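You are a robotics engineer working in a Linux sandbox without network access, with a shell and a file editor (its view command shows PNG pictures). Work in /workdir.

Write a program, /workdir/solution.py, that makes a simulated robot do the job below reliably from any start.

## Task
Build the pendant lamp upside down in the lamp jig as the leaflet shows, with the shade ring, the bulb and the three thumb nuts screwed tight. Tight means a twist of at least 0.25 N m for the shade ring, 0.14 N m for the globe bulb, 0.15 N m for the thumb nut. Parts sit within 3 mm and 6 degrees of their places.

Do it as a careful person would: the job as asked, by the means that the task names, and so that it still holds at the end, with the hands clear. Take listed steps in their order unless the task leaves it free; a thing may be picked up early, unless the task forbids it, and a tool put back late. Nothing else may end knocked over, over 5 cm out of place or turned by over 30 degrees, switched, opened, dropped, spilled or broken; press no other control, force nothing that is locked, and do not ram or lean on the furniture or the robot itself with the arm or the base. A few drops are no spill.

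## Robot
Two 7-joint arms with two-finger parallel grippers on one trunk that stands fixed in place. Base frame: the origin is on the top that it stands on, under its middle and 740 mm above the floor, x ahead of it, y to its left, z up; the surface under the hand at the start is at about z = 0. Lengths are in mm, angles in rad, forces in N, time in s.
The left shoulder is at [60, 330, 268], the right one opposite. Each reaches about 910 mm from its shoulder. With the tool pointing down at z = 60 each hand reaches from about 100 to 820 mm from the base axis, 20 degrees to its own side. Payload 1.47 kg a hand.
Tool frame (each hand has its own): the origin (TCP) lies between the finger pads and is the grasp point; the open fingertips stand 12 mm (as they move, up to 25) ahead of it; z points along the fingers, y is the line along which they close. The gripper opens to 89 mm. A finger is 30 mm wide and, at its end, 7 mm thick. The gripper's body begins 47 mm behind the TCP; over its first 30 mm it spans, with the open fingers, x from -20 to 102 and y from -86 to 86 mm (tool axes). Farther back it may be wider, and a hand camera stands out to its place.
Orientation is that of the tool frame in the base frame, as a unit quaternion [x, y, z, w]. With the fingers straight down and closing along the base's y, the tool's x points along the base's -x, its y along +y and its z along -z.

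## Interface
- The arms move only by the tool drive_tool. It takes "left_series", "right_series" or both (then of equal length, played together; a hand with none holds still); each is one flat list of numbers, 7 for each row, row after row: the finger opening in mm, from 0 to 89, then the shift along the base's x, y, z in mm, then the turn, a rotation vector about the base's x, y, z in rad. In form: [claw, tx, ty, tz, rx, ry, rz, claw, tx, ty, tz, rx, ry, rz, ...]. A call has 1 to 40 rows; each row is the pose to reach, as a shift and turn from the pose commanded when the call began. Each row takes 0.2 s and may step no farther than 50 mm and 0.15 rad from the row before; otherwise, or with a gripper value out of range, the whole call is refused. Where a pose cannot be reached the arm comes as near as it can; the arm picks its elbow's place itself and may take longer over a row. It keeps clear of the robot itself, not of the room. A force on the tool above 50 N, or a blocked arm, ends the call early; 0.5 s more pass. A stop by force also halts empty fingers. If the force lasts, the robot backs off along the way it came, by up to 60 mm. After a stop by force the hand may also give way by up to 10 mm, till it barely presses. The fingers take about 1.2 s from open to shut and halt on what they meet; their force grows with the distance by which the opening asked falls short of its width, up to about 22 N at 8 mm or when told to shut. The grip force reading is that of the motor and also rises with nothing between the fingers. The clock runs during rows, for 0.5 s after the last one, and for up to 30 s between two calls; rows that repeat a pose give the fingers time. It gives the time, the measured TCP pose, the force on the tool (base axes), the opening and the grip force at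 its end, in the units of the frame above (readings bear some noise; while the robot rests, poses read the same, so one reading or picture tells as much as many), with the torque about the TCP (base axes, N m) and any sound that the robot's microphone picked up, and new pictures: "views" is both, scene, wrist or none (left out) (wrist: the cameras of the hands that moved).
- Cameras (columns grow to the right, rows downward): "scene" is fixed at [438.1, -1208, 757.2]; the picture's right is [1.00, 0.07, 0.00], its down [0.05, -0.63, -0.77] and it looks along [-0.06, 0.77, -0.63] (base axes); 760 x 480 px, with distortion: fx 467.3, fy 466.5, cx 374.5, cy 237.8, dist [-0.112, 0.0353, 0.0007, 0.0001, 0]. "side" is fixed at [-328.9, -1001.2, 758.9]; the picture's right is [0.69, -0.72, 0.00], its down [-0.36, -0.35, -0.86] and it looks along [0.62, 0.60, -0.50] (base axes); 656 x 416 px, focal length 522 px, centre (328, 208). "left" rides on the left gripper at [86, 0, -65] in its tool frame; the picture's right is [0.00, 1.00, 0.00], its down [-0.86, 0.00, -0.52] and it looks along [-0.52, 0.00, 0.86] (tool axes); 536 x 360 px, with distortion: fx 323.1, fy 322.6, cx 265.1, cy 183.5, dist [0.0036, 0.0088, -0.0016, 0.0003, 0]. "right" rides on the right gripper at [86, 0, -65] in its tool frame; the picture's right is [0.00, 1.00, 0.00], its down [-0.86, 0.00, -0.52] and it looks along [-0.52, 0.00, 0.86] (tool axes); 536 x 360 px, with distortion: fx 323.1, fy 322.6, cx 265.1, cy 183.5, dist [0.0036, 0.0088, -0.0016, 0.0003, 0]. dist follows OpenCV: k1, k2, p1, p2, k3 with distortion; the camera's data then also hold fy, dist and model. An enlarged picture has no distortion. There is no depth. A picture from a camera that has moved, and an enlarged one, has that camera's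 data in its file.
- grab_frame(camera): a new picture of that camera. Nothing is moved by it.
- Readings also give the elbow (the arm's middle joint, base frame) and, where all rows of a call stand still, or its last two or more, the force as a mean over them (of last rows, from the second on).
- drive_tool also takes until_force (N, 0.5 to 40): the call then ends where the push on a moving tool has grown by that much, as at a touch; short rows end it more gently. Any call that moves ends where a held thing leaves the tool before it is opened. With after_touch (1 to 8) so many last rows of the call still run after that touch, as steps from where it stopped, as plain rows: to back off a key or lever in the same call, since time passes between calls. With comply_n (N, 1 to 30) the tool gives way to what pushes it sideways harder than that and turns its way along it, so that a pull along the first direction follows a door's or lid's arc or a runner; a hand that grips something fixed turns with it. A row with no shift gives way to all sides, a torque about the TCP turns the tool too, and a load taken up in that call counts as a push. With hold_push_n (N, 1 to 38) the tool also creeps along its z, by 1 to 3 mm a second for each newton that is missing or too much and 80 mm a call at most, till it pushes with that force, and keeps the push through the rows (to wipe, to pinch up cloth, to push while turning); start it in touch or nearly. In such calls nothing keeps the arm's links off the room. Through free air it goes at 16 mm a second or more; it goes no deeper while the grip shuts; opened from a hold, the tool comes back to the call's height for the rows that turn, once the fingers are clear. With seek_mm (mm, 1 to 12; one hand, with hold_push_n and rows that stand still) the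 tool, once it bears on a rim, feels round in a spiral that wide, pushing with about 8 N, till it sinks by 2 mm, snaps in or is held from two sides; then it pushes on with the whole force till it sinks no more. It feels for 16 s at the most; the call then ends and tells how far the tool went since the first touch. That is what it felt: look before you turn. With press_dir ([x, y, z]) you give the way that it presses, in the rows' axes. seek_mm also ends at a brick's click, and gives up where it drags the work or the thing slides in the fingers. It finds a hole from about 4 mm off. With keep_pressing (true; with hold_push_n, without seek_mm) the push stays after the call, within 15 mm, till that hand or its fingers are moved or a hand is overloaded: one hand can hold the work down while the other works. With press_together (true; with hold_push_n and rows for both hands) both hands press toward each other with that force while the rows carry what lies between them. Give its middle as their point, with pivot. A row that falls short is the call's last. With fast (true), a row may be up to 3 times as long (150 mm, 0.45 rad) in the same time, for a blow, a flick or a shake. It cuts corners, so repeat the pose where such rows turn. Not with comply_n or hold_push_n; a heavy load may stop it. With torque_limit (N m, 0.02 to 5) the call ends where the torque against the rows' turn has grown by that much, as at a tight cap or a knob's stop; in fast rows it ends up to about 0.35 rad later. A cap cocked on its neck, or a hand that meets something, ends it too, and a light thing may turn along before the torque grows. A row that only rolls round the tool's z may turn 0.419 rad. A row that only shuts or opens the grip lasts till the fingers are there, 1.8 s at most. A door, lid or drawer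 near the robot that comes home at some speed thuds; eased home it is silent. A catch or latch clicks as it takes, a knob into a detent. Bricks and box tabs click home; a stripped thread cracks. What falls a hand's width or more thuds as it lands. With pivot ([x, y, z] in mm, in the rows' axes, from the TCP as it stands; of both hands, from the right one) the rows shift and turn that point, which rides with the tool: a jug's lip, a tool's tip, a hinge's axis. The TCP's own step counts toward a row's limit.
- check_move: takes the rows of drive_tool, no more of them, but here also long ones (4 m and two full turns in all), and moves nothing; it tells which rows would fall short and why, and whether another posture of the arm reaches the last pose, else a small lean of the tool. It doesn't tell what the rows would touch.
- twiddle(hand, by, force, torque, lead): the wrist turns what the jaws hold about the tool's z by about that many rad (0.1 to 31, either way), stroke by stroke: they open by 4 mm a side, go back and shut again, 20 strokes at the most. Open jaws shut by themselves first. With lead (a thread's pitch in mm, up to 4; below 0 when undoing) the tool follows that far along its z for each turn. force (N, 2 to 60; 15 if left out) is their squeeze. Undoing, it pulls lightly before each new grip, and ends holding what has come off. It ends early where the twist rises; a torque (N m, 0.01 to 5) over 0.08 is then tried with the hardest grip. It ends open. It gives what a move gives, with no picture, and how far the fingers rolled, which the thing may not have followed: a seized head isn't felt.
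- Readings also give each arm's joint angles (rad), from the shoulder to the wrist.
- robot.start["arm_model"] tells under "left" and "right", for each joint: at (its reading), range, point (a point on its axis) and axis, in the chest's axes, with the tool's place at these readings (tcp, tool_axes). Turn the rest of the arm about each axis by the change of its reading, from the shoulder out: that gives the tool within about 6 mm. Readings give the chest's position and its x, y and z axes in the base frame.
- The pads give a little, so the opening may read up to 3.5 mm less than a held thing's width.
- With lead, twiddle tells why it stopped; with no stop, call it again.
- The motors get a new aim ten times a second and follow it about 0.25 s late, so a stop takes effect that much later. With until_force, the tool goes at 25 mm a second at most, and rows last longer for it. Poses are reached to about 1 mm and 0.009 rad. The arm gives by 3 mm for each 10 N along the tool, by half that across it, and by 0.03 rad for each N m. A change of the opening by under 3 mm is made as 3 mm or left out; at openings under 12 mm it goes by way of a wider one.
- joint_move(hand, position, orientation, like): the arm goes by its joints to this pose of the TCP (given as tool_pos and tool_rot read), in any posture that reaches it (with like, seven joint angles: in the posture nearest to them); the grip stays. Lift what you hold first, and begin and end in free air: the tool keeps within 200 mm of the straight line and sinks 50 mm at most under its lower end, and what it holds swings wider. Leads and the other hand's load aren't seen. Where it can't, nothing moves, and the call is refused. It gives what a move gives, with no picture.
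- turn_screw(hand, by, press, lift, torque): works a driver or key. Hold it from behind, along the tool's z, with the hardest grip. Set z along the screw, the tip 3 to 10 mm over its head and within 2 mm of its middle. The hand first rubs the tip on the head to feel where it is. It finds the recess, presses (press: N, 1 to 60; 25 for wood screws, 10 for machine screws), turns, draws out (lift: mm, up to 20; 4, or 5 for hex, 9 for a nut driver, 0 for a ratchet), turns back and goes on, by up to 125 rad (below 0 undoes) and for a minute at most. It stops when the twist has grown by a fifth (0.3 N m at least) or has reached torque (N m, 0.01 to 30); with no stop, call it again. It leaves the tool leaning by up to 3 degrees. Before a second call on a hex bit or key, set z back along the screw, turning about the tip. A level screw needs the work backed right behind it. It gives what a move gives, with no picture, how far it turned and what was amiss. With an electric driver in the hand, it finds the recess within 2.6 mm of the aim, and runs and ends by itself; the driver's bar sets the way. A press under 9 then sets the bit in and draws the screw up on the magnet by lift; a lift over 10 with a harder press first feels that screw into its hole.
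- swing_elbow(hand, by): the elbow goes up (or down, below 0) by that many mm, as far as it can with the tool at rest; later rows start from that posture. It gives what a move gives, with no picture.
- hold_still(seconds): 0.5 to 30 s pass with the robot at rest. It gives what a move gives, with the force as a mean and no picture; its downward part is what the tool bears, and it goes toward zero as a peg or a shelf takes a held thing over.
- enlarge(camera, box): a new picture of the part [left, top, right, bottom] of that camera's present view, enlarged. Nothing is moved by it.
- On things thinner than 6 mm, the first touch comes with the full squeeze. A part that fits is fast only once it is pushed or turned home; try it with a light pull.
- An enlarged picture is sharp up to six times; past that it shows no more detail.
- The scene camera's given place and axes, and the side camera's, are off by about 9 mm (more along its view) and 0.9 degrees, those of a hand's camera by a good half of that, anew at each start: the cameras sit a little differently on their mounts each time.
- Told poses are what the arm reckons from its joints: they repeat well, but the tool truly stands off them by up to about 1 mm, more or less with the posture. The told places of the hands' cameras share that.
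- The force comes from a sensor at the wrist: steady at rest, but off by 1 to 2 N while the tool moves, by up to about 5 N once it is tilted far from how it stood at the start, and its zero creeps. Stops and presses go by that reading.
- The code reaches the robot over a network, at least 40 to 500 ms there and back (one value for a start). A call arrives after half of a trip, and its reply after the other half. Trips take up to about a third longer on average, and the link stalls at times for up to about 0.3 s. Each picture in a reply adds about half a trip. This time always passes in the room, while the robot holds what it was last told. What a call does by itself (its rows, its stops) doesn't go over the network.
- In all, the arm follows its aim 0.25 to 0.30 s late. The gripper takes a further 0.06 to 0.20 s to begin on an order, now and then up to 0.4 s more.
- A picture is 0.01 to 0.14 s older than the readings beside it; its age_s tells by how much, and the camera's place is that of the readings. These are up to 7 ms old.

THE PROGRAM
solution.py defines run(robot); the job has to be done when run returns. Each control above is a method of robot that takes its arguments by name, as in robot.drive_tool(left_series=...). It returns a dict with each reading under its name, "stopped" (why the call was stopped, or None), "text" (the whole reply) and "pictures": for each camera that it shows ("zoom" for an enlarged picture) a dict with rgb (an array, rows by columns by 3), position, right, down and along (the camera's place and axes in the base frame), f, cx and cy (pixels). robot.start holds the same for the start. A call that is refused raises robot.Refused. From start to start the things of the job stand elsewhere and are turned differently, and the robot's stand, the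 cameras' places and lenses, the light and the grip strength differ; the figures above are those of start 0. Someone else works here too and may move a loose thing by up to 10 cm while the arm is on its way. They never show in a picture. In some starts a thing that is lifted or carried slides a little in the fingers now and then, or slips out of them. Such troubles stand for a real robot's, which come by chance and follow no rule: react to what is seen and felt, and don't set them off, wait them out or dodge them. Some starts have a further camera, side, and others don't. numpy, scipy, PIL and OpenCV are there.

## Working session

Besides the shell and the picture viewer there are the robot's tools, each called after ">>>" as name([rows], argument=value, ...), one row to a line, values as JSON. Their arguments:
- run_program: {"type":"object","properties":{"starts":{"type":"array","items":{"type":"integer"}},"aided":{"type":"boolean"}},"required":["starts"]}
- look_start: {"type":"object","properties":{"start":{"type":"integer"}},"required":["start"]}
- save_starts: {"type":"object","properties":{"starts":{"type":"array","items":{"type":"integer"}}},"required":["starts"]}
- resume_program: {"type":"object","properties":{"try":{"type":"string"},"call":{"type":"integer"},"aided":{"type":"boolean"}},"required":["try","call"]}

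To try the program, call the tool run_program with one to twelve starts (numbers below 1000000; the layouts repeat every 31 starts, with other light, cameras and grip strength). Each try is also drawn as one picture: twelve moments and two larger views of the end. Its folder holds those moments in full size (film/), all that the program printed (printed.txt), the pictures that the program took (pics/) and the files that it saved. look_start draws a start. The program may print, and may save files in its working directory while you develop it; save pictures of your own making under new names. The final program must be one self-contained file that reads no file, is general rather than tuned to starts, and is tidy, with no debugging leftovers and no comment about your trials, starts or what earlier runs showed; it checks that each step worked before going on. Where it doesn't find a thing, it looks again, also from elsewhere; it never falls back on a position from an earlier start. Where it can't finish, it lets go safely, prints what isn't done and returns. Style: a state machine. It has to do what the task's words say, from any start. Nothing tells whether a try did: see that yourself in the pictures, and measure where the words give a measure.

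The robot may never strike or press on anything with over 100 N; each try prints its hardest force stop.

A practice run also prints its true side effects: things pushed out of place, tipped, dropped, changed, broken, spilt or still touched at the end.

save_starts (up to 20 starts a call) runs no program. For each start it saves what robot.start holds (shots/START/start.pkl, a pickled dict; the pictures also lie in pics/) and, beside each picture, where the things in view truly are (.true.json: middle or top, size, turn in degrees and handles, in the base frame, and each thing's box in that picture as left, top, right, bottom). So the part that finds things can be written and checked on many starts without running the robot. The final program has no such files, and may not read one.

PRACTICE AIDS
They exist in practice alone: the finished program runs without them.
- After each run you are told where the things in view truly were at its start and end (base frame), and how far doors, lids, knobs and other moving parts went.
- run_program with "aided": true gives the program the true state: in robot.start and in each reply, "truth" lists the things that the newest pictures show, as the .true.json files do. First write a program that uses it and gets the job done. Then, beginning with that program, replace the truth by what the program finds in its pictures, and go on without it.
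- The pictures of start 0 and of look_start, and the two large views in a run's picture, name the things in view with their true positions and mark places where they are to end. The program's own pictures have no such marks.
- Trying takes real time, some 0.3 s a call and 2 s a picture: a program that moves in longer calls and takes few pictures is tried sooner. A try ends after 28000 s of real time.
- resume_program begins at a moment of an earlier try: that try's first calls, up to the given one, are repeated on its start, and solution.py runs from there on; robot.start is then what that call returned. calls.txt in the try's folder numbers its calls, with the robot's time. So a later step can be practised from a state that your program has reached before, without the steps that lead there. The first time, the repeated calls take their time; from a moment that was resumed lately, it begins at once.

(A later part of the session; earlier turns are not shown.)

```bash
cd /workdir/dev/src; cat 60_plans.py
```

```text
# ---------------------------------------------------------------------------
# The parts: how each is held and where it goes
# ---------------------------------------------------------------------------

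class Thread(NamedTuple):
    lead: float
    torque: float
    squeeze: float


class Part(NamedTuple):
    """Heights are those of the underside, in the frame of the thing that the part goes onto."""
    onto: str
    width: float            # across the grip
    pads: tuple             # heights on its own axis at which the pads may lie
    past: float             # how far the fingertips reach past there
    slants: tuple           # degrees between the tool and its axis, for putting it on
    entry: float            # where it first meets the lamp
    stop: float             # how far down it goes without turning
    seat: float             # where it ends
    thread: Thread = None
    ways: int = 0           # in how many directions it fits, if not in all
    play: tuple = ((1, 0.5, 2), (0.01, 0.03, 0))        # how it may sit off in the grip: shifts and turns


PARTS = {
    'socket': Part('jig', 38, (72, 84, 58), 12, (42, 34, 52), JIG_TOP, 15, 15, ways=2, play=((1.5, 0.5, 2), (0.01, 0.04, 0.06))),
    'sleeve': Part('socket', 54, (22,), 10, (0,), SOCKET_TOP, 36, 36),
    'collar': Part('socket', 58, (7,), 5, (0,), SOCKET_TOP, 68, 68),
    'shade': Part('socket', 17, (), 0, (), SOCKET_TOP, 80, 80, play=((2, 2, 2), (0.04, 0.04, 0.03))),
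    'washer': Part('socket', 56, (2,), 2, (0,), SOCKET_TOP, 83, 83),
    'ring': Part('socket', 56, (8,), 5, (0,), SOCKET_TOP, 95, 87, Thread(3.0, 0.38, 20)),
    'bulb': Part('socket', 46, (GLOBE,), 11, (21, 27), SOCKET_TOP, 94, 80, Thread(3.0, 0.21, 15),
                 play=((1.5, 0.5, 1.5), (0.04, 0.06, 0))),
    'guard': Part('shade', 24, (62,), 6, (0,), STUD_TOP, SHADE_RIM, SHADE_RIM, ways=3, play=((1.5, 1.5, 1), (0.03, 0.03, 0.03))),
    'nut': Part('shade', 22, (9,), 6, (0,), STUD_TOP, 90.5, 83, Thread(1.25, 0.22, 15)),
}
ORDER = [*PARTS, 'nut', 'nut']
LIFT = 55.0
LEANS = ((0, 0, 0), (1.5, 0, -7), (2, 15, 8), (2.5, 15, -4), (3.5, 30, 8))      # cost, slant, mm aside


class Grasp(NamedTuple):
    cost: float
    tool: Pose
    opening: float


def axial_grasp(part, azimuth, slant=0.0, camera_side=1, height=None, aside=0.0):
    """The tool in a part's frame: closing across its axis, the hand leaning out toward the azimuth.
    The axis passes that far aside of the pads' middle; on a low part, their corners stay off the table."""
    out = heading(azimuth)
    z, lower = -out * np.sin(slant) - Z * np.cos(slant), out * np.cos(slant) - Z * np.sin(slant)
    past = (part.past - (15.5 - aside) * np.sin(slant)) / np.cos(slant) if part.pads[0] < 30 else part.past
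    place = (height or part.pads[0]) * Z + (past - tip_reach(part.width)) * z - aside * lower
    return Pose(place, np.column_stack([camera_side * lower, np.cross(z, camera_side * lower), z]))


def rim_grasp(azimuth, camera_side):
    """The shade's rim between the fingers, with one fingertip bearing under the bowl."""
    out, slant = heading(azimuth), np.radians(42.5)
    z, x = -out * np.sin(slant) - Z * np.cos(slant), camera_side * np.cross(Z, out)
    return Pose(STUD_CIRCLE * out + (SHADE_RIM - 1.5) * Z + 13 * z, np.column_stack([x, np.cross(z, x), z]))


def grasps(thing, mounting):
    """The ways to take a thing as it lies: those from which it can be put on, or all that will carry it."""
    part, pose = PARTS[thing.kind], thing.pose
    if thing.kind == 'shade':
        return [Grasp(2 * abs(off), pose * rim_grasp(a + np.pi / 3 + off, side), 44)
                for a in around(3) for off in (0, 0.25, -0.25, 0.5, -0.5) for side in (1, -1)]
    slants, tools = list(np.radians(part.slants)), []
    if pose.tilt > 0.4:
        upward = np.arctan2(pose.R[2, 1], pose.R[2, 0])
        slants = slants if mounting else [pose.tilt, pose.tilt - 0.35, pose.tilt + 0.35, *slants]
        for (k, slant), (j, height), off, side in product(enumerate(slants), enumerate(part.pads), (0, 0.3, -0.3), (1, -1)):
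            if side > 0 or not mounting:
                tools.append((0.6 * (k + j) + 4 * abs(off), axial_grasp(part, upward + off, slant, side, height)))
    elif mounting and slants[0]:
        tools = [(0.6 * k, axial_grasp(part, azimuth, slant)) for (k, slant), azimuth in product(enumerate(slants), YAWS)]
    else:
        square = thing.kind in ('washer', 'guard') or mounting and part.thread
        for (cost, degrees, aside), azimuth, side in product(LEANS[:1] if square else LEANS, YAWS, (1, -1)):
            if cost or side > 0:
                tools.append((cost, axial_grasp(part, azimuth, np.radians(degrees), side, aside=aside)))
    return [Grasp(cost + more, pose * tool, part.width + extra) for cost, tool in tools for extra, more in ((18, 0), (8, 2))]


class Errand(NamedTuple):
    """One arm takes one thing to the lamp or, if a spot is given, there."""
    arm: Arm
    thing: Thing
    opening: float
    approach: Approach
    spot: Pose = None


class Planner:
    """Chooses what to fetch next, with which arm and how."""

    def __init__(self, bench, arms):
        self.bench, self.arms = bench, arms
        self.mounted, self.moves = [], Counter()

    @property
    def loose(self):
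        """The parts that are still to go on, in the leaflet's order."""
        return [thing for kind in PARTS for thing in self.bench.all(kind) if thing not in self.mounted]

    def stud(self, nut):
        """The stud of a nut that is on, or else the next free one."""
        nuts = [thing for thing in self.mounted if thing.kind == 'nut'] + [nut]
        return STUDS[nuts.index(nut)]

    def place(self, thing, height, yaw=0.0):
        """The thing's pose on the lamp with its underside at this height."""
        aside = self.stud(thing) if thing.kind == 'nut' else 0
        return self.bench.one(PARTS[thing.kind].onto).pose * upright(aside + height * Z, yaw)

    def lamp_with(self, count):
        """The poses that the next so many parts will have on the lamp."""
        poses = {}
        for thing in self.loose[:count]:
            with imagining(poses):
                poses[thing] = self.place(thing, PARTS[thing.kind].seat)
        return poses

    def puttings(self, arm, thing, grasp, poses, up):
        """Approaches that bring the thing, held by this grasp, to one of the poses."""
        width = PARTS[thing.kind].width
        goals = [(0, (pose * grasp.inverse()).shifted(3 * Z)) for pose in poses]
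        return arm.approaches(goals, up=up - 3, openings=(width, width + 12), ignore=[thing])

    def mountings(self, arm, thing, grasp):
        part = PARTS[thing.kind]
        poses = [self.place(thing, part.stop, yaw) for yaw in around(part.ways or len(YAWS))]
        return self.puttings(arm, thing, grasp, poses, part.entry - part.stop + LIFT)

    def takings(self, arm, thing, choices):
        """Yields (approach, opening) for those of the grasps that the arm can make, best first."""
        width = PARTS[thing.kind].width
        for opening in sorted({grasp.opening for grasp in choices}, reverse=True):
            goals = [(grasp.cost, grasp.tool) for grasp in choices if grasp.opening == opening]
            for approach in arm.approaches(goals, back=HOVER, openings=(width, opening), ignore=[thing]):
                yield approach, opening

    def effort(self, thing):
        """How awkward it is to pick the thing up at all."""
        takings = [next(self.takings(arm, thing, grasps(thing, False)), None) for arm in self.arms]
        return min([taking[0].cost for taking in takings if taking], default=np.inf)

    def to_mount(self, thing, arms=None):
        """The best errand that takes the thing straight to the lamp, or None."""
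        errands = []
        for arm in arms or self.arms:
            for approach, opening in islice(self.takings(arm, thing, grasps(thing, True)), 30 if thing.kind == 'socket' else 8):
                mounting = next(self.mountings(arm, thing, approach.goal.inverse() * thing.pose), None)
                if mounting:
                    errands.append((approach.cost + mounting.cost + 0.5 * arm.parked, Errand(arm, thing, opening, approach)))
                    if mounting.cost < 1.5:
                        break
        return min(errands, key=lambda pair: pair[0])[1] if errands else None

    def free_spots(self, thing):
        """Bare places on the top that the finished lamp leaves open, the nearest roomy ones first."""
        across = [other.middle[1] for other in self.bench.things]
        spots = np.array([(x, y, 8) for x in np.arange(180, 560, 20) for y in np.arange(min(across), max(across), 20)])
        room = np.min([self.bench.distance(spots + z * Z, [thing]) for z in (0, 70)], 0) - thing.shape.extent
        from_lamp = np.linalg.norm((spots - self.bench.one('jig').pose.p)[:, :2], axis=1)
        way = np.linalg.norm(spots - thing.middle, axis=1)
        good = (room > 25) & (from_lamp > 215) & self.bench.open_top(spots)
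        good &= np.min([column_distance(spots, shoulder) for shoulder in self.bench.shoulders], 0) > 140
        chosen = []
        for k in np.argsort(way + 6 * np.maximum(0, 55 - room)):
            if good[k] and all(flat_distance(spots[k], other) > 55 for other in chosen):
                chosen.append(spots[k] * (X + Y))
        return chosen[:24]

    def restings(self, thing, spot):
        """Poses in which the thing may be laid on the spot; lying things point away from the robot first."""
        if thing.pose.tilt < 0.4:
            return [upright(spot, thing.pose.yaw)]
        upward = np.arctan2(thing.pose.R[2, 1], thing.pose.R[2, 0])
        lying = resting(thing.kind, LYING[thing.kind]) * upright((0, 0, 0), np.pi - upward)
        return [upright(spot, np.pi + yaw) * lying for yaw in (0, 0.8, -0.8, 1.6, -1.6)]

    def to_set_aside(self, thing, arms=None):
        """An errand that takes the thing to where it can be mounted from when its turn comes, or None."""
        if self.moves[thing] >= 4:
            return None
        takings = [(arm, *taking) for arm in arms or self.arms for taking in islice(self.takings(arm, thing, grasps(thing, False)), 1)]
        takings.sort(key=lambda taking: taking[1].cost + 0.5 * taking[0].parked)
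        lamp = self.lamp_with(min(self.loose.index(thing), len(self.loose) - len(self.bench.all('nut'))))
        for spot in self.free_spots(thing) if takings else ():
            for pose, (arm, approach, opening) in product(self.restings(thing, spot), takings):
                if next(self.layings(arm, thing, approach.goal.inverse() * thing.pose, pose), None):
                    with imagining({**lamp, thing: pose}):
                        errand = self.to_mount(thing)
                    if errand and errand.approach.cost < 3:
                        return Errand(arm, thing, opening, approach, pose)
        return None

    def layings(self, arm, thing, grasp, pose):
        poses = [pose] if pose.tilt > 0.4 else [pose * upright((0, 0, 0), yaw) for yaw in YAWS]
        return self.puttings(arm, thing, grasp, poses, LIFT)

    def to_free(self, thing):
        """An errand that sets the thing aside or, failing that, a neighbour that hems it in."""
        neighbours = [other for other in self.loose if flat_distance(other.middle, thing.middle) < 130]
        neighbours.sort(key=lambda other: flat_distance(other.middle, thing.middle))
        return next(filter(None, (self.to_set_aside(other) for other in neighbours)), None)

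    def next_errand(self):
        """First clears away what the next part would cover, then fetches that part."""
        thing, *later = self.loose
        for other in later if thing.kind in ('socket', 'sleeve', 'collar', 'shade', 'guard') else ():
            if flat_distance(other.middle, self.bench.one('jig').middle) < 300:
                with imagining(self.lamp_with(1)):
                    afterwards = self.effort(other)
                covered = afterwards > 4 and afterwards >= self.effort(other) + 1
                errand = covered and (self.to_free if afterwards == np.inf else self.to_set_aside)(other)
                if errand:
                    return errand
        return self.to_mount(thing) or self.to_free(thing)
```

```bash
cd /workdir/dev/src; cat 90_job.py
```

```text
# ---------------------------------------------------------------------------
# The job
# ---------------------------------------------------------------------------

class State(Enum):
    SURVEY = auto()         # look over the whole bench
    SEARCH = auto()         # look from further places for what is missing
    PLAN = auto()           # choose the next errand
    APPROACH = auto()       # hover by the thing and see where it is now
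    GRIP = auto()
    SET_ASIDE = auto()
    ALIGN = auto()          # hover over the lamp and measure load and seat
    INSERT = auto()
    CHECK = auto()          # see how the part sits on the lamp
    SCREW = auto()
    RECOVER = auto()
    FINISH = auto()
    DONE = auto()


SURVEY_HEIGHT = 330.0
MOST_TROUBLES, MOST_ERRANDS, MOST_TWIDDLES = 30, 90, 14
NUDGES = np.vstack([np.zeros(3), heading(np.array([0, 3, 1, 4, 2, 5]) * np.pi / 3)])


class Job:
    def __init__(self, robot):
        link, self.bench = Link(robot), Bench()
        self.left, self.right = self.arms = [Arm(link, side, self.bench) for side in ('left', 'right')]
        self.left.other, self.right.other = self.right, self.left
        self.bench.left_bound = max(self.bench.left_bound, self.left.pose.p[1] + 140)
        self.planner = Planner(self.bench, self.arms)
        self.scout = Scout(self.bench, self.planner)
        self.errand = self.goal = self.placed = self.failed = None
        self.stations, self.troubles, self.errands = [], Counter(), 0
        self.twiddles = self.tight = 0

    def run(self):
        state = State.SURVEY
        while state is not State.DONE:
            try:
                state = getattr(self, state.name.lower())()
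            except Trouble as trouble:
                print(f'{state.name}: {trouble}')
                self.troubles[self.errand and self.errand.thing] += 1
                if state is not State.RECOVER:
                    self.failed = state
                state = State.RECOVER if sum(self.troubles.values()) < MOST_TROUBLES else State.FINISH

    # -- finding things

    def survey(self):
        pictures = []
        for arm, y in ((self.right, -560), (self.left, 330), (self.right, -250)):
            pictures += arm.look_around((360, y, SURVEY_HEIGHT))
        self.right.park()
        pictures += self.left.look_around((360, 60, SURVEY_HEIGHT))
        for arm in self.arms:
            arm.eye.calibrate([picture for picture in pictures if picture.eye is arm.eye])
        self.scout.discover(pictures)
        return self.begin_search() if self.scout.missing else State.PLAN

    def begin_search(self, first=None):
        """Lays out the places to look from, the nearest to the first one first."""
        jig = self.bench.one('jig')
        middle = jig.pose.p[1] if jig else 0
        self.stations = [np.array([x, middle + y, 0]) for x in (280, 470) for y in (0, 220, -220, 440, -440)]
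        if first is not None:
            first = np.array([np.clip(first[0], 260, 500), first[1], 0])
            self.stations = [first, *sorted(self.stations, key=lambda place: flat_distance(place, first))]
        return State.SEARCH

    def lose(self, thing):
        print(f'Looking for the {thing.kind}.')
        self.bench.things.remove(thing)
        self.placed = None
        return self.begin_search(thing.middle)

    def arm_over(self, place):
        """The arm that best gets above the place, if any does."""
        costs = {arm: min([cost for yaw in YAWS[::4] for cost, _ in arm.postures(tool_down(place, yaw))], default=np.inf)
                 + arm.parked for arm in self.arms}
        arm = min(costs, key=costs.get)
        return arm if costs[arm] < np.inf else None

    def search(self):
        if not self.stations:
            return State.PLAN
        place = self.stations.pop(0) + SURVEY_HEIGHT * Z
        arm = self.arm_over(place)
        if arm:
            arm.other.park()
            pictures = arm.look_around(place)
            self.scout.review(pictures, place)
            self.scout.discover(pictures, np.maximum(place - 380, (60, -2000, 0)), place + 380)
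        return State.SEARCH if not arm or {'jig', *PARTS} & set(self.scout.missing) else State.PLAN

    # -- fetching

    def plan(self):
        done = len(self.planner.mounted)
        self.errands += 1
        if done == len(ORDER) or self.errands > MOST_ERRANDS:
            return State.FINISH
        if 'jig' in self.scout.missing or [thing.kind for thing in self.planner.loose[:1]] != [ORDER[done]]:
            return State.FINISH
        self.errand = self.planner.next_errand()
        return State.APPROACH if self.errand else State.FINISH

    def approach(self):
        arm, thing, opening, approach, spot = self.errand
        arm.other.park()
        arm.set_opening(opening)
        if not arm.travel(approach):
            arm.barred.append(approach.goal)
            return State.PLAN
        expected, pictures = thing.pose, [arm.look()]
        if thing is not self.placed and not any(self.scout.sight(thing, pictures, reach) for reach in (40, 170)):
            return self.lose(thing)
        self.goal = thing.pose * expected.inverse() * approach.goal
        if thing.kind == 'socket':
            turn_tab(thing, pictures)
        moved = np.linalg.norm(self.goal.p - approach.goal.p) > 12 or angle_between(self.goal.axis, approach.goal.axis) > 0.15
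        if moved or arm.hand_room(self.goal, approach.hover, (PARTS[thing.kind].width, opening), [thing]) < -0.5:
            return State.PLAN
        if not spot and not next(self.planner.mountings(arm, thing, self.goal.inverse() * thing.pose), None):
            return State.PLAN
        return State.GRIP

    def grip(self):
        arm, thing, opening, approach, spot = self.errand
        width, goal = PARTS[thing.kind].width, self.goal
        arm.expect(arm.drive(goal.shifted(-(HOVER - 10) * goal.axis)))
        if arm.feel(goal, goal.axis, 4.0) > 2.5:
            arm.barred.append(approach.goal)
            raise Trouble(f'the fingers do not get to the {thing.kind}')
        arm.set_opening(width - 9 if width > 20 else 0)
        if abs(arm.gap + 1 - width) > 3.5:
            raise Trouble(f'the fingers have missed the {thing.kind}')
        if thing.kind != 'shade':
            off_middle = arm.pose.inverse()(thing.pose(PARTS[thing.kind].pads[0] * Z))[1]
            thing.pose = thing.pose.shifted(-off_middle * arm.pose.R[:, 1])
        arm.take(thing)
        self.placed = None
        arm.expect(arm.shift(40 * Z, step=12, rest=2))
        self.expect_load()
        return State.SET_ASIDE if spot else State.ALIGN

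    def expect_load(self):
        if not self.errand.arm.holds():
            raise Trouble(f'the {self.errand.thing.kind} has left the grip')

    def set_aside(self):
        arm, thing, _, _, spot = self.errand
        poses = [spot] * bool(spot) + [pose for place in self.planner.free_spots(thing) for pose in self.planner.restings(thing, place)]
        approach = arm.go(way for pose in poses for way in islice(self.planner.layings(arm, thing, arm.grasp, pose), 2))
        self.expect_load()
        planned = arm.grasp
        self.scout.sight_load(arm, arm.look())
        goal = approach.goal * planned * arm.grasp.inverse()
        arm.expect(arm.drive(goal.shifted(30 * Z)))
        if arm.feel(goal.shifted(-7 * Z), -Z, 1.5) > 10:
            self.errand = self.errand._replace(spot=None)
            arm.barred.append(approach.goal)
            raise Trouble(f'the {thing.kind} does not get down to the table')
        self.planner.moves[thing] += 1
        thing.pose = approach.goal.shifted(-3 * Z) * planned
        arm.let_go(PARTS[thing.kind].width + 12)
        return State.PLAN if self.scout.sight(thing, [arm.look()], 60) else self.lose(thing)

    # -- mounting

    def height(self, thing):
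        """How high the thing's underside stands on the lamp, on the side where it is highest."""
        pose = self.planner.place(thing, 0).inverse() * thing.pose
        return pose.p[2] + pose.tilt * {'guard': 60, 'bulb': 0}.get(thing.kind, 10)

    def aim(self, height, aside=(0, 0, 0)):
        """The tool's pose that holds the load square over its seat, with the underside at this height."""
        arm, thing = self.errand[:2]
        ways, yaw = PARTS[thing.kind].ways, (self.planner.place(thing, 0).inverse() * thing.pose).yaw
        if ways:
            yaw -= wrap(yaw, 2 * np.pi / ways)
        return self.planner.place(thing, height, yaw).shifted(aside) * arm.grasp.inverse()

    def measure(self, pictures):
        """Takes one more picture and measures the load and its seat in it."""
        arm, thing = self.errand[:2]
        self.expect_load()
        pictures.append(arm.look())
        self.scout.sight_load(arm, pictures[-1])
        if thing.kind != 'shade':
            self.scout.sight_seat(thing, pictures)

    def align(self):
        arm, thing = self.errand[:2]
        pictures, planned = [], arm.grasp
        arm.go(self.planner.mountings(arm, thing, planned))
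        self.measure(pictures)
        if angle_between(planned.axis, arm.grasp.axis) > 0.15 or np.linalg.norm(planned.p - arm.grasp.p) > 12:
            raise Trouble(f'the {thing.kind} has slid in the grip')
        arm.expect(arm.drive(self.aim(PARTS[thing.kind].entry + 25), step=20))
        self.measure(pictures)
        return State.INSERT

    def insert(self):
        arm, thing = self.errand[:2]
        part, is_shade = PARTS[thing.kind], thing.kind == 'shade'
        enough = (part.entry + part.stop) / 2 if part.thread else part.stop + 3.5
        for nudge in NUDGES:
            height = min(self.height(thing), part.entry)
            aside = nudge * (2.5 if is_shade and height > part.entry - 5 else 1.2)
            arm.settle(self.aim(height + 4, aside))
            arm.feel(self.aim(part.stop - 3, aside), -Z, 0.7 if is_shade or part.thread else 1.5)
            self.measure([])
            if self.height(thing) < enough:
                self.placed, self.twiddles, self.tight = thing, 0, 0
                arm.let_go(44 if is_shade else part.width + 10)
                return State.CHECK
        raise Trouble(f'the {thing.kind} does not go on')

    def square_on(self, thing, yaw):
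        """The tool's pose for turning a part that stands on its thread."""
        return self.planner.place(thing, self.height(thing), yaw) * axial_grasp(PARTS[thing.kind], 0)

    def look_down_on(self, top, afresh):
        """A picture from above this point; if asked for afresh, from another side than the last."""
        arm, place = self.errand.arm, top + Z * (HOVER + 10)
        if afresh or angle_between(arm.pose.axis, -Z) > 0.1 or flat_distance(arm.pose.p, top) > 12:
            last, arm = arm.pose.R[:, 0], self.arm_over(place) or arm
            self.errand = self.errand._replace(arm=arm)
            arm.other.park()
            goals = [tool_down(place, yaw) for yaw in YAWS]
            arm.go(arm.approaches([(3 * afresh * abs(goal.R[:, 0] @ last + 0.5), goal) for goal in goals]))
        return arm.look()

    def check(self):
        thing, pictures = self.errand.thing, []
        part, top = PARTS[thing.kind], thing.pose(thing.shape.hull[:, 2].max() * Z)
        for _ in range(3):
            pictures.append(self.look_down_on(top, bool(pictures)))
            if self.scout.sight_placed(thing, pictures):
                break
        else:
            return self.lose(thing)
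        seated = self.height(thing) < part.seat + 3
        if part.thread and not (seated and self.tight >= 2):
            return State.SCREW if self.twiddles < MOST_TWIDDLES else State.FINISH
        if not seated:
            print(f'The {thing.kind} stands too high.')
            return State.PLAN
        if thing.kind not in ('shade', 'guard'):
            thing.pose = thing.pose.turned(swing(thing.pose.axis, Z), top)
        self.planner.mounted.append(thing)
        self.placed = None
        return State.PLAN

    def screw(self):
        arm, thing = self.errand[:2]
        part, self.twiddles = PARTS[thing.kind], self.twiddles + 1
        goal = self.square_on(thing, (arm.pose.inverse() * self.square_on(thing, 0)).yaw)
        lean = (thing.pose(part.pads[0] * Z) - goal.p) * (X + Y)
        arm.set_opening(part.width + 12 + 2 * np.linalg.norm(lean))
        if np.linalg.norm(lean) > 3:
            goals = [self.square_on(thing, yaw) for yaw in YAWS]
            goal = arm.go(arm.approaches([(abs(lean @ goal.R[:, 0]), goal) for goal in goals], back=HOVER)).goal
        arm.expect(arm.drive(goal.shifted(-50 * goal.axis)))
        if arm.feel(goal, goal.axis, 4.0) > 2.5:
            raise Trouble(f'the fingers do not get round the {thing.kind}')
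        arm.settle(goal)
        thread, top = part.thread, arm.pose.p[2]
        if self.tight >= 2:
            arm.act('twiddle', hand=arm.side, by=-4, force=thread.squeeze, lead=-thread.lead)
            self.tight = 0
        stopped = arm.act('twiddle', hand=arm.side, by=31, force=thread.squeeze, torque=thread.torque, lead=thread.lead)
        self.tight = self.tight + 1 if stopped and 'torque asked for' in stopped else 0
        thing.pose = self.planner.place(thing, max(self.height(thing) - top + arm.pose.p[2], part.seat))
        arm.let_go(part.width + 12)
        return State.CHECK

    # -- trouble and the end

    def recover(self):
        """Backs off, and takes up the work where that is safe."""
        if self.failed in (State.SURVEY, State.SEARCH, State.PLAN):
            return self.failed
        arm, thing, opening, _, spot = self.errand
        if arm.holds():
            arm.shift(30 * Z if self.failed is State.INSERT else 10 * Z - 30 * arm.pose.axis, step=10)
            give_up = self.troubles[thing] % 3 == 0
            return State.SET_ASIDE if spot or give_up or self.failed is State.SET_ASIDE else State.ALIGN
        dropped = arm.load is not None
        arm.let_go(max(opening, arm.gap))
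        if self.placed:
            return State.CHECK
        return self.lose(thing) if dropped else self.begin_search(thing.middle)

    def finish(self):
        for arm in self.arms:
            with suppress(Trouble):
                if arm.holds():
                    self.set_aside()
            with suppress(Trouble):
                if arm.holds():
                    arm.feel(arm.pose.shifted(-arm.pose.p[2] * Z), -Z, 3.0)
                    arm.let_go(arm.gap + 14)
        for arm in sorted(self.arms, key=lambda arm: arm.parked):
            with suppress(Trouble):
                arm.park()
        undone = ORDER[len(self.planner.mounted):]
        print(f'Not done: {", ".join(undone)}.' if undone else 'The lamp is built.')
        return State.DONE


def run(robot):
    Job(robot).run()
```

```bash
cd /workdir/dev; cat rig.py few.py mk.sh lg.sh dl.py; cat ev1.py
```

```text
# ---- development rig
import pickle, time
np.set_printoptions(precision=1, suppress=True, linewidth=200)
LOGF = open('log.txt', 'w')
T0 = time.time()
_print = print
def log(*w):
    _print(*w, file=LOGF, flush=True)
def print(*w):
    log('>>', *w); _print(*w)
NAMES = {'lamp socket': 'socket', 'neck sleeve': 'sleeve', 'brass collar': 'collar', 'dome shade': 'shade', 'heat washer': 'washer', 'wire guard': 'guard', 'shade ring': 'ring', 'globe bulb': 'bulb', 'thumb nut': 'nut', 'socket block': 'block', 'washer rest': 'rest', 'lamp leaflet': 'leaflet'}
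REC = {'pics': {}, 'fits': [], 'eyes': {}, 'bench': []}
G = {'n': 0, 'truth': [], 'time': 0}
def flat(p): return (p.p.copy(), p.R.copy())
_call = Link.call
def _logged(self, control, **a):
    r = _call(self, control, **a)
    if 'text' not in r:
        log('  REFUSED', control, a.get('hand'), np.array(a.get('position', [])), r['stopped'][:200]); return r
    G['n'] += 1; G['time'] = r.get('time', G['time'])
    if control == 'grab_frame':
        G['truth'] = r.get('truth') or []; G['data'] = {k: v for k, v in r['pictures'][a['camera']].items() if k != 'rgb'}
    elif 'left_tool_pos' in r:
        h = a.get('hand') or ('left' if 'left_series' in a else 'right')
        extra = ' / '.join(l for l in r['text'].split('\n') if not l.startswith(('left_', 'right_', 'chest', 'time', 'stops so far', 'hardest', 'truth')) and 'joints allow' not in l)
        extra = extra.replace('the force on the tool changed by as much as was asked; the commanded pose now lies on the row\'s line, as far along as the tool got', 'TOUCH')
        log(f"  #{G['n']} {r['time']} {control[:5]}{'F' if 'until_force' in a else ''} {h[0]} p{r[h+'_tool_pos']} F{r[h+'_force']} M{r[h+'_moment']} g{r[h+'_finger_gap']}".replace(', ', ','), extra[:260])
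    return r
Link.call = _logged
_look = Arm.look
def look(self):
    p = _look(self); p.n = G['n']; REC['pics'][p.n] = (self.side, G['data'], self.pose.p, self.gap, G['truth']); return p
Arm.look = look
def centre(t):
    return t.pose((10 * (t.kind == 'guard'), 0, t.shape.hull[:, 2].max() / 2))
def versus(t):
    c = centre(t); ts = [x for x in G['truth'] if NAMES.get(x['name']) == t.kind]
    if not ts: return ''
    x = min(ts, key=lambda x: np.linalg.norm(c - x['centre']))
    if t.kind == 'guard': c = t.pose((0, 0, 35)) + 10 * heading(np.radians(x['yaw'] + 90))
    per = {'socket': 180, 'shade': 120, 'guard': 120}.get(t.kind)
    ye = f" yawerr {wrap(np.degrees(t.pose.yaw) - x['yaw'] - (90 if per == 120 else 0), per):.0f}" if per and x['tilt'] < 20 else ''
    return f"ERR {c - x['centre']}{ye} truetilt {x['tilt']}"
def tell(t): return f'{t.kind} {t.pose.p} tilt {np.degrees(t.pose.tilt):.1f} {versus(t)}'
_fit = fit
def fit(*a):
    r = _fit(*a); G.setdefault('q', []).append((round(r[1], 2), r[2])); return r
_refine = Scout.refine
def refine(self, thing, pictures, frame, shifts, turns, others):
    G['q'] = []; before = thing.pose; ok = _refine(self, thing, pictures, frame, shifts, turns, others)
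    REC['fits'].append(dict(state=G.get('state'), kind=thing.kind, start=flat(before), end=flat(thing.pose), pics=[p.n for p in pictures], frame=flat(frame), shifts=shifts, turns=turns, others=[(o.kind, flat(o.pose)) for o in others], q=G['q']))
    log(f'   fit{len(REC["fits"]) - 1}@{pictures[-1].n}', G['q'][0], G['q'][-1][0], 'moved', thing.pose(before.inverse()(frame.p)) - frame.p, tell(thing), '' if ok else 'FAILED'); return ok
Scout.refine = refine
_sight = Scout.sight
def sight(self, thing, pictures, reach):
    G['q'] = []; before = thing.middle; ok = _sight(self, thing, pictures, reach)
    log(f'   sight@{pictures[-1].n}', reach, G['q'][:3], 'moved', thing.middle - before, tell(thing), '' if ok else 'FAILED'); return ok
Scout.sight = sight
_tab = turn_tab
def turn_tab(s, pictures):
    _tab(s, pictures); log('   tab', tell(s))
_height = Job.height
def _state(name):
    f = getattr(Job, name)
    def g(self):
        e = self.errand; G['state'] = name
        log(f"{name.upper()} t={G['time']} real={time.time() - T0:.0f}", f'{e.arm.side} {e.thing.kind} spot={e.spot and e.spot.p}' if e and name == 'approach' else '')
        if name in ('plan', 'finish'):
            REC['eyes'] = {a.side: (flat(a.eye.mount), a.eye.table) for a in self.arms}
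            REC['bench'].append((G['n'], [(t.kind, flat(t.pose), t in self.planner.mounted) for t in self.bench.things], {a.side: a.joints for a in self.arms}))
            pickle.dump(REC, open('rec.pkl', 'wb'))
        r = f(self)
        if name in ('survey', 'search'): log('   have', [(t.kind, *t.middle[:2].round().astype(int).tolist()) for t in self.bench.things], 'missing', self.scout.missing)
        if name in ('check', 'insert') and e.thing in self.bench.things and e.thing not in self.planner.mounted[:-1]: log('   height', e.thing.kind, round(self.height(e.thing), 1))
        return r
    setattr(Job, name, g)
for _s in State:
    if _s is not State.DONE: _state(_s.name.lower())
_run = run
def run(robot):
    try: _run(robot)
    except Exception:
        import traceback; log(traceback.format_exc()); raise
    finally: pickle.dump(REC, open('rec.pkl', 'wb'))
MOST_TROUBLES = 6; MOST_ERRANDS = 30
#!/bin/bash
# mk.sh [extra.py] : program + logging rig (+ extra) -> solution.py ; mk.sh final : program alone
cd /workdir/dev
if [ "$1" = final ]; then cat src/*.py > ../solution.py; else cat src/*.py rig.py $@ > ../solution.py; fi
python3 -m py_compile ../solution.py
#!/bin/bash
# lg.sh run from to [pattern-to-drop]: compact view of a log
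grep -n "" runs/$1/log.txt | sed -n "$2,$3p" | grep -v "${4:-XXXX}" | sed 's/ M\[[^]]*\]//; s/  */ /g; s/\[ /[/g; s/ \]/]/g; s/stopped in row [0-9]* ([a-z]* hand): //; s/truetilt/tt/; s/ real=[0-9]*//; s/\.0\([],]\)/\1/g' | cut -c1-${W:-190}
import pickle,time,json,glob,sys,os
from PIL import Image
for _f in sorted(glob.glob('/workdir/dev/src/*.py')): exec(compile(open(_f).read(),_f,'exec'))
np.set_printoptions(precision=2,suppress=True,linewidth=200)
def mount_of(c): return Pose(NOMINAL_MOUNT.p+c[:3],turn(c[3:6])@NOMINAL_MOUNT.R)
CAL=pickle.load(open('/workdir/dev/cal007.pkl','rb'))
def loadpic(png,mount=None):
    d=json.load(open(png[:-4]+'.json')); d['rgb']=np.array(Image.open(png).convert('RGB'))
    if mount is None: return Picture(d)
    told=Picture(d).camera
    return Picture(d,(told*NOMINAL_MOUNT.inverse()).p,mount,88.8)
def ortho(pic,c,half,cell):
    g=np.arange(-half,half+1e-6,cell); P=np.stack(np.broadcast_arrays(c[0]-g[:,None],c[1]-g[None,:],c[2]),-1)
    return sample(pic.rgb,pic.project(P))
def sheet(ims,cols,out='/workdir/pics/m.png'):
    h=max(i.shape[0] for i in ims);w=max(i.shape[1] for i in ims)
    W=np.zeros((h*((len(ims)+cols-1)//cols),w*min(cols,len(ims)),3),np.uint8)
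    for k,i in enumerate(ims):
        if i.ndim==2: i=np.dstack([i]*3)
        W[k//cols*h:k//cols*h+i.shape[0],k%cols*w:k%cols*w+i.shape[1]]=np.clip(i,0,255)
    Image.fromarray(W).save(out)
def truth(s):
    th={}
    for f in glob.glob(f'/workdir/shots/{s}/pics/*.true.json'):
        for t in json.load(open(f))['things']: th[t['name'],tuple(t['centre'])]=t
    return list(th.values())
def saved(run):
    S=pickle.load(open(glob.glob(f'/workdir/runs/{run}*/saved.pkl')[0],'rb')); out={}
    for n in S:
        p=Picture.__new__(Picture); p.__dict__.update(S[n]); p.camera=Pose(*S[n]['camera']); p.tool=S[n]['tool'] and Pose(*S[n]['tool']); out[n]=p; p.fingers=[Thing('fingers',p.tool,Shape(*finger_solids(p.opening)))] if p.tool else []; p.__dict__.pop('tones',None)
    return out
def overlay(pic,pts,k=2,box=None,col=(0,255,0),im=None):
    if im is None: im=cv2.resize(pic.rgb,None,fx=k,fy=k,interpolation=cv2.INTER_CUBIC)
    for u,v in (pic.project(pts)+0.5)*k-0.5:
        if 0<=u<im.shape[1] and 0<=v<im.shape[0]: cv2.circle(im,(int(round(u)),int(round(v))),1 if k>2 else 0,col,-1)
    return im
def show(pic,things,others=(),k=3,gain=1.3,crop=True,pad=12):
    im=cv2.resize(np.clip(pic.rgb*float(gain),0,255).astype(np.uint8),None,fx=k,fy=k,interpolation=cv2.INTER_CUBIC); al=[]
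    for t in things:
        e,_=t.shape.edges(t.pose.inverse()(pic.camera.p)); e=t.pose(e); e=e[pic.sees(e,[*things,*others])]; al.append(e); overlay(pic,e,k,im=im)
    al=np.vstack(al)
    if crop and len(al):
        uv=pic.project(al); a=np.maximum(uv.min(0)-pad,0).astype(int); b=(uv.max(0)+pad).astype(int); im=im[a[1]*k:b[1]*k,a[0]*k:b[0]*k]
    return im[::-1,::-1]
SURV=[0,1,2,3,4,7,9,10,12,13,15,16]
def survey(s):
    raw=pickle.load(open(glob.glob(f'/workdir/runs/*_start{s}/survey.pkl')[0],'rb')); out=[]
    for h in('right','left'):
        e=Eye(); P=[Picture(d,p,g,e) for a,d,p,g in raw if a==h]; e.calibrate(P); out+=P
    return out
def DEBUG(*a): pass
_r=open('/workdir/dev/rig_old.py').read(); exec(_r[_r.index('NAMES ='):_r.index('def setup')])
def true_things(s): return [true_thing(t) for t in truth(s) if t['name'] in NAMES]
class Rec:
    """Pictures of a logged run."""
    def __init__(s,run):
        s.dir=glob.glob(f'/workdir/runs/{run}')[0]; s.r=pickle.load(open(s.dir+'/rec.pkl','rb')); s.eyes={}
        for h,(m,t) in s.r['eyes'].items(): e=s.eyes[h]=Eye(); e.mount=Pose(*m); e.table=t
        s.files=dict(zip(s.r['pics'],[f for f in sorted(glob.glob(s.dir+'/pics/*.png'),key=lambda f:int(os.path.basename(f).split('_')[0])) if '/000_' not in f]))
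    def pic(s,n):
        side,d,p,gap,tr=s.r['pics'][n]; f=s.files[n]
        P=Picture(dict(d,rgb=np.array(Image.open(f).convert('RGB'))),p,gap,s.eyes[side]); P.n=n; P.truth=tr; return P
    def fit(s,k):
        f=s.r['fits'][k]; return f,Thing(f['kind'],Pose(*f['end'])),[s.pic(n) for n in f['pics']],[Thing(a,Pose(*b)) for a,b in f['others']]
def tru(pic,kind): return [x for x in pic.truth if NAMES.get(x['name'])==kind]
# seat fit from the anchor, on all pictures with the socket in the jig
exec(open('/workdir/dev/calib.py').read())
E=[]
for s in (0,2):
    R=Rec(f'029_start{s}')
    for k,f in enumerate(R.r['fits']):
        if f['kind']!='socket' or f['shifts'][0]!=2: continue
        f,t,pics,oth=R.fit(k); tr=tru(pics[-1],'socket')
        if not tr: continue
        oth=[o for o in oth if o.pose.p[2]>100 or o.kind=='jig']+[o for o in others_of(pics[-1],'socket') if o.pose.p[2]<=100]
        t.pose=upright((405,-130,15),np.pi/2); pose,q,c=fit(t,pics,Freedom(t.pose,(1.5,1.5,0.5)),oth)
        e=pose.p+51*Z-tr[0]['centre']; E.append(e); print(s,k,f['state'],len(pics),round(q,2),c,e.round(1),[o.kind for o in oth if o.pose.p[2]>40])
print(np.mean(E,0),np.std(E,0))
```

```bash
cd /workdir/dev; cat calib.py; cat dry.py; cat fake.py; cat smoke.py; sed -n '/^NAMES =/,/^def setup/p' rig_old.py; ls ../runs | tail -30
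```

```text
# joint least squares of shape parameters and poses on recorded pictures
exec(open('/workdir/dev/dl.py').read())
def calib(kind,make,P,obs,fixed=(),rounds=4,sig=0.8):
    names=[k for k in P if k not in fixed]; P=dict(P); poses=[o[1] for o in obs]
    for it in range(rounds):
        sh=make(**P); per=[make(**{**P,k:P[k]+0.013}) for k in names]; rows=[];rhs=[];info=[]
        n=len(names)+6*len(obs)
        for i,(pic,_,others,centre) in enumerate(obs):
            pose=poses[i]; eye=pose.inverse()(pic.camera.p); L,T=sh.edges(eye)
            seen=pic.sees(pose(L),[Thing(kind,pose,sh),*others]); uv=pic.project(pose(L))
            al=unit(pic.project(pose(L+0.1*T))-uv); ac=al[:,::-1]*(1,-1); reach=2.5 if it==0 else 1.5
            off=np.arange(-reach,reach+.01,0.25); lines=uv[:,None]+off[:,None]*ac[:,None]
            g=np.linalg.norm(sample(pic.tones,lines+0.5*ac[:,None])-sample(pic.tones,lines-0.5*ac[:,None]),axis=-1)
            k=g.argmax(1); ok=seen&(k>0)&(k<len(off)-1)&(g.max(1)>0.05)
            w=np.maximum(g-0.8*g.max(1,keepdims=True),0)+1e-9; d=w@off/w.sum(1)
            J=np.zeros((len(L),n))
            for j,s2 in enumerate(per):
                L2=s2.edges(eye)[0]
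                if L2.shape==L.shape: J[:,j]=((pic.project(pose(L2))-uv)*ac).sum(1)/0.013
            c=pose(sh.middle); b=len(names)+6*i
            for j,e in enumerate(np.eye(3)):
                J[:,b+j]=((pic.project(pose(L)+0.05*e)-uv)*ac).sum(1)/0.05
                J[:,b+3+j]=((pic.project(pose.turned(turn(e*0.001),c)(L))-uv)*ac).sum(1)/0.001
            wt=1/np.sqrt(1+(d/0.7)**2)/0.9
            rows.append((J*wt[:,None])[ok]); rhs.append((d*wt)[ok]); info.append((ok.sum(),round(float(np.abs(d[ok]).mean()),2)))
            pr=np.zeros((6,n)); pr[:3,b:b+3]=np.eye(3)/sig; pr[3:,b+3:b+6]=np.eye(3)/0.02
            ctr=pose((0,0,sh.hull[:,2].max()/2))
            rows.append(pr); rhs.append(np.r_[(centre-ctr)/sig,turn_vector(obs[i][1].R@pose.R.T)/0.02])
        rows.append(np.eye(len(names),n)/1.5); rhs.append(np.zeros(len(names)))
        A=np.vstack(rows); x=np.linalg.lstsq(A,np.concatenate(rhs),rcond=None)[0]
        for j,k in enumerate(names): P[k]+=x[j]
        for i in range(len(obs)):
            b=len(names)+6*i; poses[i]=poses[i].turned(turn(x[b+3:b+6]),poses[i](sh.middle)).shifted(x[b:b+3])
    sd=np.sqrt(np.diag(np.linalg.inv(A.T@A)))
    print({k:f'{P[k]:.2f}±{sd[j]:.2f}' for j,k in enumerate(names)}); 
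    err=np.array([p((0,0,sh.hull[:,2].max()/2))-o[3] for p,o in zip(poses,obs)]); print('err mean',err.mean(0),'sd',err.std(0),'res',np.mean([i[1] for i in info]),len(obs))
    return P,poses
def truth_pose(kind,t):
    th=true_thing(dict(t,tilt=t['tilt'] if t['tilt']>20 else 0)); return th.pose
def others_of(pic,kind):
    return [true_thing(t) for t in pic.truth if t['name'] in NAMES and NAMES[t['name']]!=kind]
# kinematic dry run of the whole state machine with perception stubbed out
exec(open('/workdir/dev/t7.py').read())
class Sim(Fake):
    def drive_tool(s,**kw):
        r=Fake.drive_tool(s,**kw); j=s.job
        for h in('left','right'):
            if j.errand and j.errand.arm.side==h:
                w=PARTS[j.errand.thing.kind].width
                if s.r[h+'_finger_gap']<w-4 and j.errand.arm.opening<w-4: s.r[h+'_finger_gap']=r[h+'_finger_gap']=w-1
        return r
    def twiddle(s,hand,**kw):
        t=s.job.errand.thing; d=s.job.height(t)-PARTS[t.kind].seat
        Fake.drive_tool(s,**{hand+'_series':[PARTS[t.kind].width+8,0,0,-d,0,0,0]})
        return dict(s.reply(30),stopped='rose to the torque asked for')
Arm.look=lambda self:None
Scout.sight=lambda *a:True; Scout.sight_load=lambda *a:None; Scout.sight_seat=lambda *a:True
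def sp(self,t,p):
    P=PARTS[t.kind]; rel=self.planner.place(t,0).inverse()*t.pose
    if rel.p[2]<P.seat: t.pose=self.planner.place(t,P.seat,rel.yaw)
    return True
Scout.sight_placed=sp; Scout.review=lambda *a:None
def turn_tab(*a): pass
Eye.calibrate=lambda *a:None
def survey(self):
    for arm,y in((self.right,-560),(self.left,330),(self.right,-250)): arm.look_around((360,y,330))
    self.right.park(); self.left.look_around((360,60,330))
    for t in world(S): self.bench.add(t)
    return State.PLAN
Job.survey=survey; Scout.discover=lambda *a:None
if os.environ.get('V'):
    def wrapst(n):
        f=getattr(Job,n)
        def g(self):
            e=self.errand; print('  ',n,e and (e.arm.side,e.thing.kind,e.spot and e.spot.p,e.arm.pose.p.round(),e.arm.joints)); return f(self)
        setattr(Job,n,g)
    for n in('approach','align','set_aside','check','recover','screw'): wrapst(n)
_route=Arm.route; seen=set(); VIA=[0]
def route(self,goal,q):
    r=_route(self,goal,q); key=(self.side,*self.pose.p.round(-1))
    if r and len(r[1])>1: VIA[0]+=1
    if r is None and key not in seen:
        seen.add(key); d=self.ascent(goal,q); a=[self.ascent(self.pose,self.joints,b) for b in(0,45,90)]
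        print(f'NOROUTE {self.side} {self.load and self.load.kind} {self.pose.p.round()}->{goal.p.round()} q0 {self.joints} q1 {q} tops',[round(x[-1][0].p[2]) if x else None for x in a+[d]],np.array(self.clearances(np.array([a[0][-1][1],d[-1][1]]))).round().tolist())
    return r
Arm.route=route
for S in [int(a) for a in sys.argv[1:]]:
    t0=time.time(); r=Sim(S); j=r.job=Job(r); print('START',S); j.run(); print(S,'errands',j.errands,'sim',round(r.t),'cpu',round(time.time()-t0),'via',VIA,'barred',[len(a.barred) for a in j.arms],flush=True)
# kinematic stand-in for the robot (planning checks only)
class FakeRefused(Exception): pass
class Fake:
    Refused=FakeRefused
    def __init__(s,start):
        s.start=pickle.load(open(f'/workdir/shots/{start}/start.pkl','rb')); s.r=dict(s.start)
        chest=Pose(s.r['chest position'],np.array(s.r['chest axes']).T)
        s.ch={h:Chain(s.r['arm_model'][h],chest) for h in('left','right')}; s.q={h:np.array(s.r[h+'_joint angles']) for h in s.ch}; s.t=0; s.watch=None
        for h in s.ch: s.put(h,s.q[h])
    def put(s,h,q):
        s.q[h]=q; p,R,_,_=s.ch[h].forward(q)
        s.r[h+'_tool_pos']=p[0].round(1).tolist(); s.r[h+'_tool_rot']=Rotation.from_matrix(R[0]).as_quat().tolist(); s.r[h+'_joint angles']=q.tolist()
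    def reply(s,dt): s.t+=dt; return dict(s.r,time=round(s.t,1),stopped=None,text='')
    def joint_move(s,hand,position,orientation,like):
        q,ok=s.ch[hand].solve(np.array([like]),np.array(position),Rotation.from_quat(orientation).as_matrix(),list(range(7)))
        if not ok[0]: raise FakeRefused('ik')
        dt=np.abs(q[0]-s.q[hand]).max()/0.8+0.7; s.put(hand,q[0]); return s.reply(dt)
    def drive_tool(s,left_series=None,right_series=None,**kw):
        for h,ser in(('left',left_series),('right',right_series)):
            if ser is None: continue
            p,R,_,_=s.ch[h].forward(s.q[h]); rows=np.reshape(ser,(-1,7))
            for row in rows:
                q,ok=s.ch[h].solve(s.q[h][None],p[0]+row[1:4],turn(row[4:])@R[0],list(range(7)))
                if not ok[0]: print('FAKE: falls short',h,p[0]+row[1:4])
                s.put(h,q[0]); s.r[h+'_finger_gap']=min(row[0],88.8)
        return s.reply(0.2*len(rows)+0.5)
    def twiddle(s,**kw): return s.reply(5)
import os,pickle,sys
os.makedirs('/tmp/smoke',exist_ok=True); os.chdir('/tmp/smoke')
exec(open('/workdir/solution.py').read()); exec(open('/workdir/dev/fake.py').read())
SV=pickle.load(open('/workdir/runs/027_start0/survey.pkl','rb'))
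class S(Fake):
    k=0
    def grab_frame(s,camera):
        c=[x for x in SV if x[0]==camera]; s.c=getattr(s,'c',{}); i=s.c.get(camera,0); s.c[camera]=i+1
        if i>len(c)+2: raise SystemExit('enough')
        side,d,p,g=c[i%len(c)]
        s.r[camera+'_tool_pos']=list(p)
        return dict(s.reply(0.3),pictures={camera:d},truth=[])
run(S(0))
NAMES = {'lamp socket': 'socket', 'neck sleeve': 'sleeve', 'brass collar': 'collar', 'dome shade': 'shade', 'heat washer': 'washer', 'wire guard': 'guard', 'shade ring': 'ring', 'globe bulb': 'bulb', 'thumb nut': 'nut', 'socket block': 'block', 'washer rest': 'rest', 'lamp leaflet': 'leaflet'}
def true_thing(t):
    k = NAMES[t['name']]; c = np.array(t['centre']); yaw = np.radians(t['yaw'])
    if k == 'leaflet':
        return Thing(k, upright(c * (1, 1, 0) - 96.5 * heading(yaw + np.pi / 2), yaw + np.pi / 2))
    if k in ('shade', 'guard'):
        yaw += np.pi / 2; c = c - heading(yaw) * (10 if k == 'guard' else 0); c[2] = t['size'][2] / 2 if c[2] < 50 else c[2]
    if t['tilt'] > 20:
        Rm = turn(Z * (yaw + np.pi)) @ turn(Y * np.radians(t['tilt']))
        return Thing(k, Pose(c - Rm[:, 2] * t['size'][2] / 2, Rm))
    return Thing(k, upright(c - Z * t['size'][2] / 2, yaw))
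def setup(robot, truth=None):
021_start0
022_start0
022_start2
022_start3
022_start7
023_start0
024_start0
025_start0
026_start0
027_start0
027_start1
027_start10
027_start12
027_start13
027_start15
027_start16
027_start2
027_start3
027_start4
027_start7
027_start9
028_start0
028_start10
028_start2
028_start9
029_start0
029_start10
029_start17
029_start2
029_start9
```

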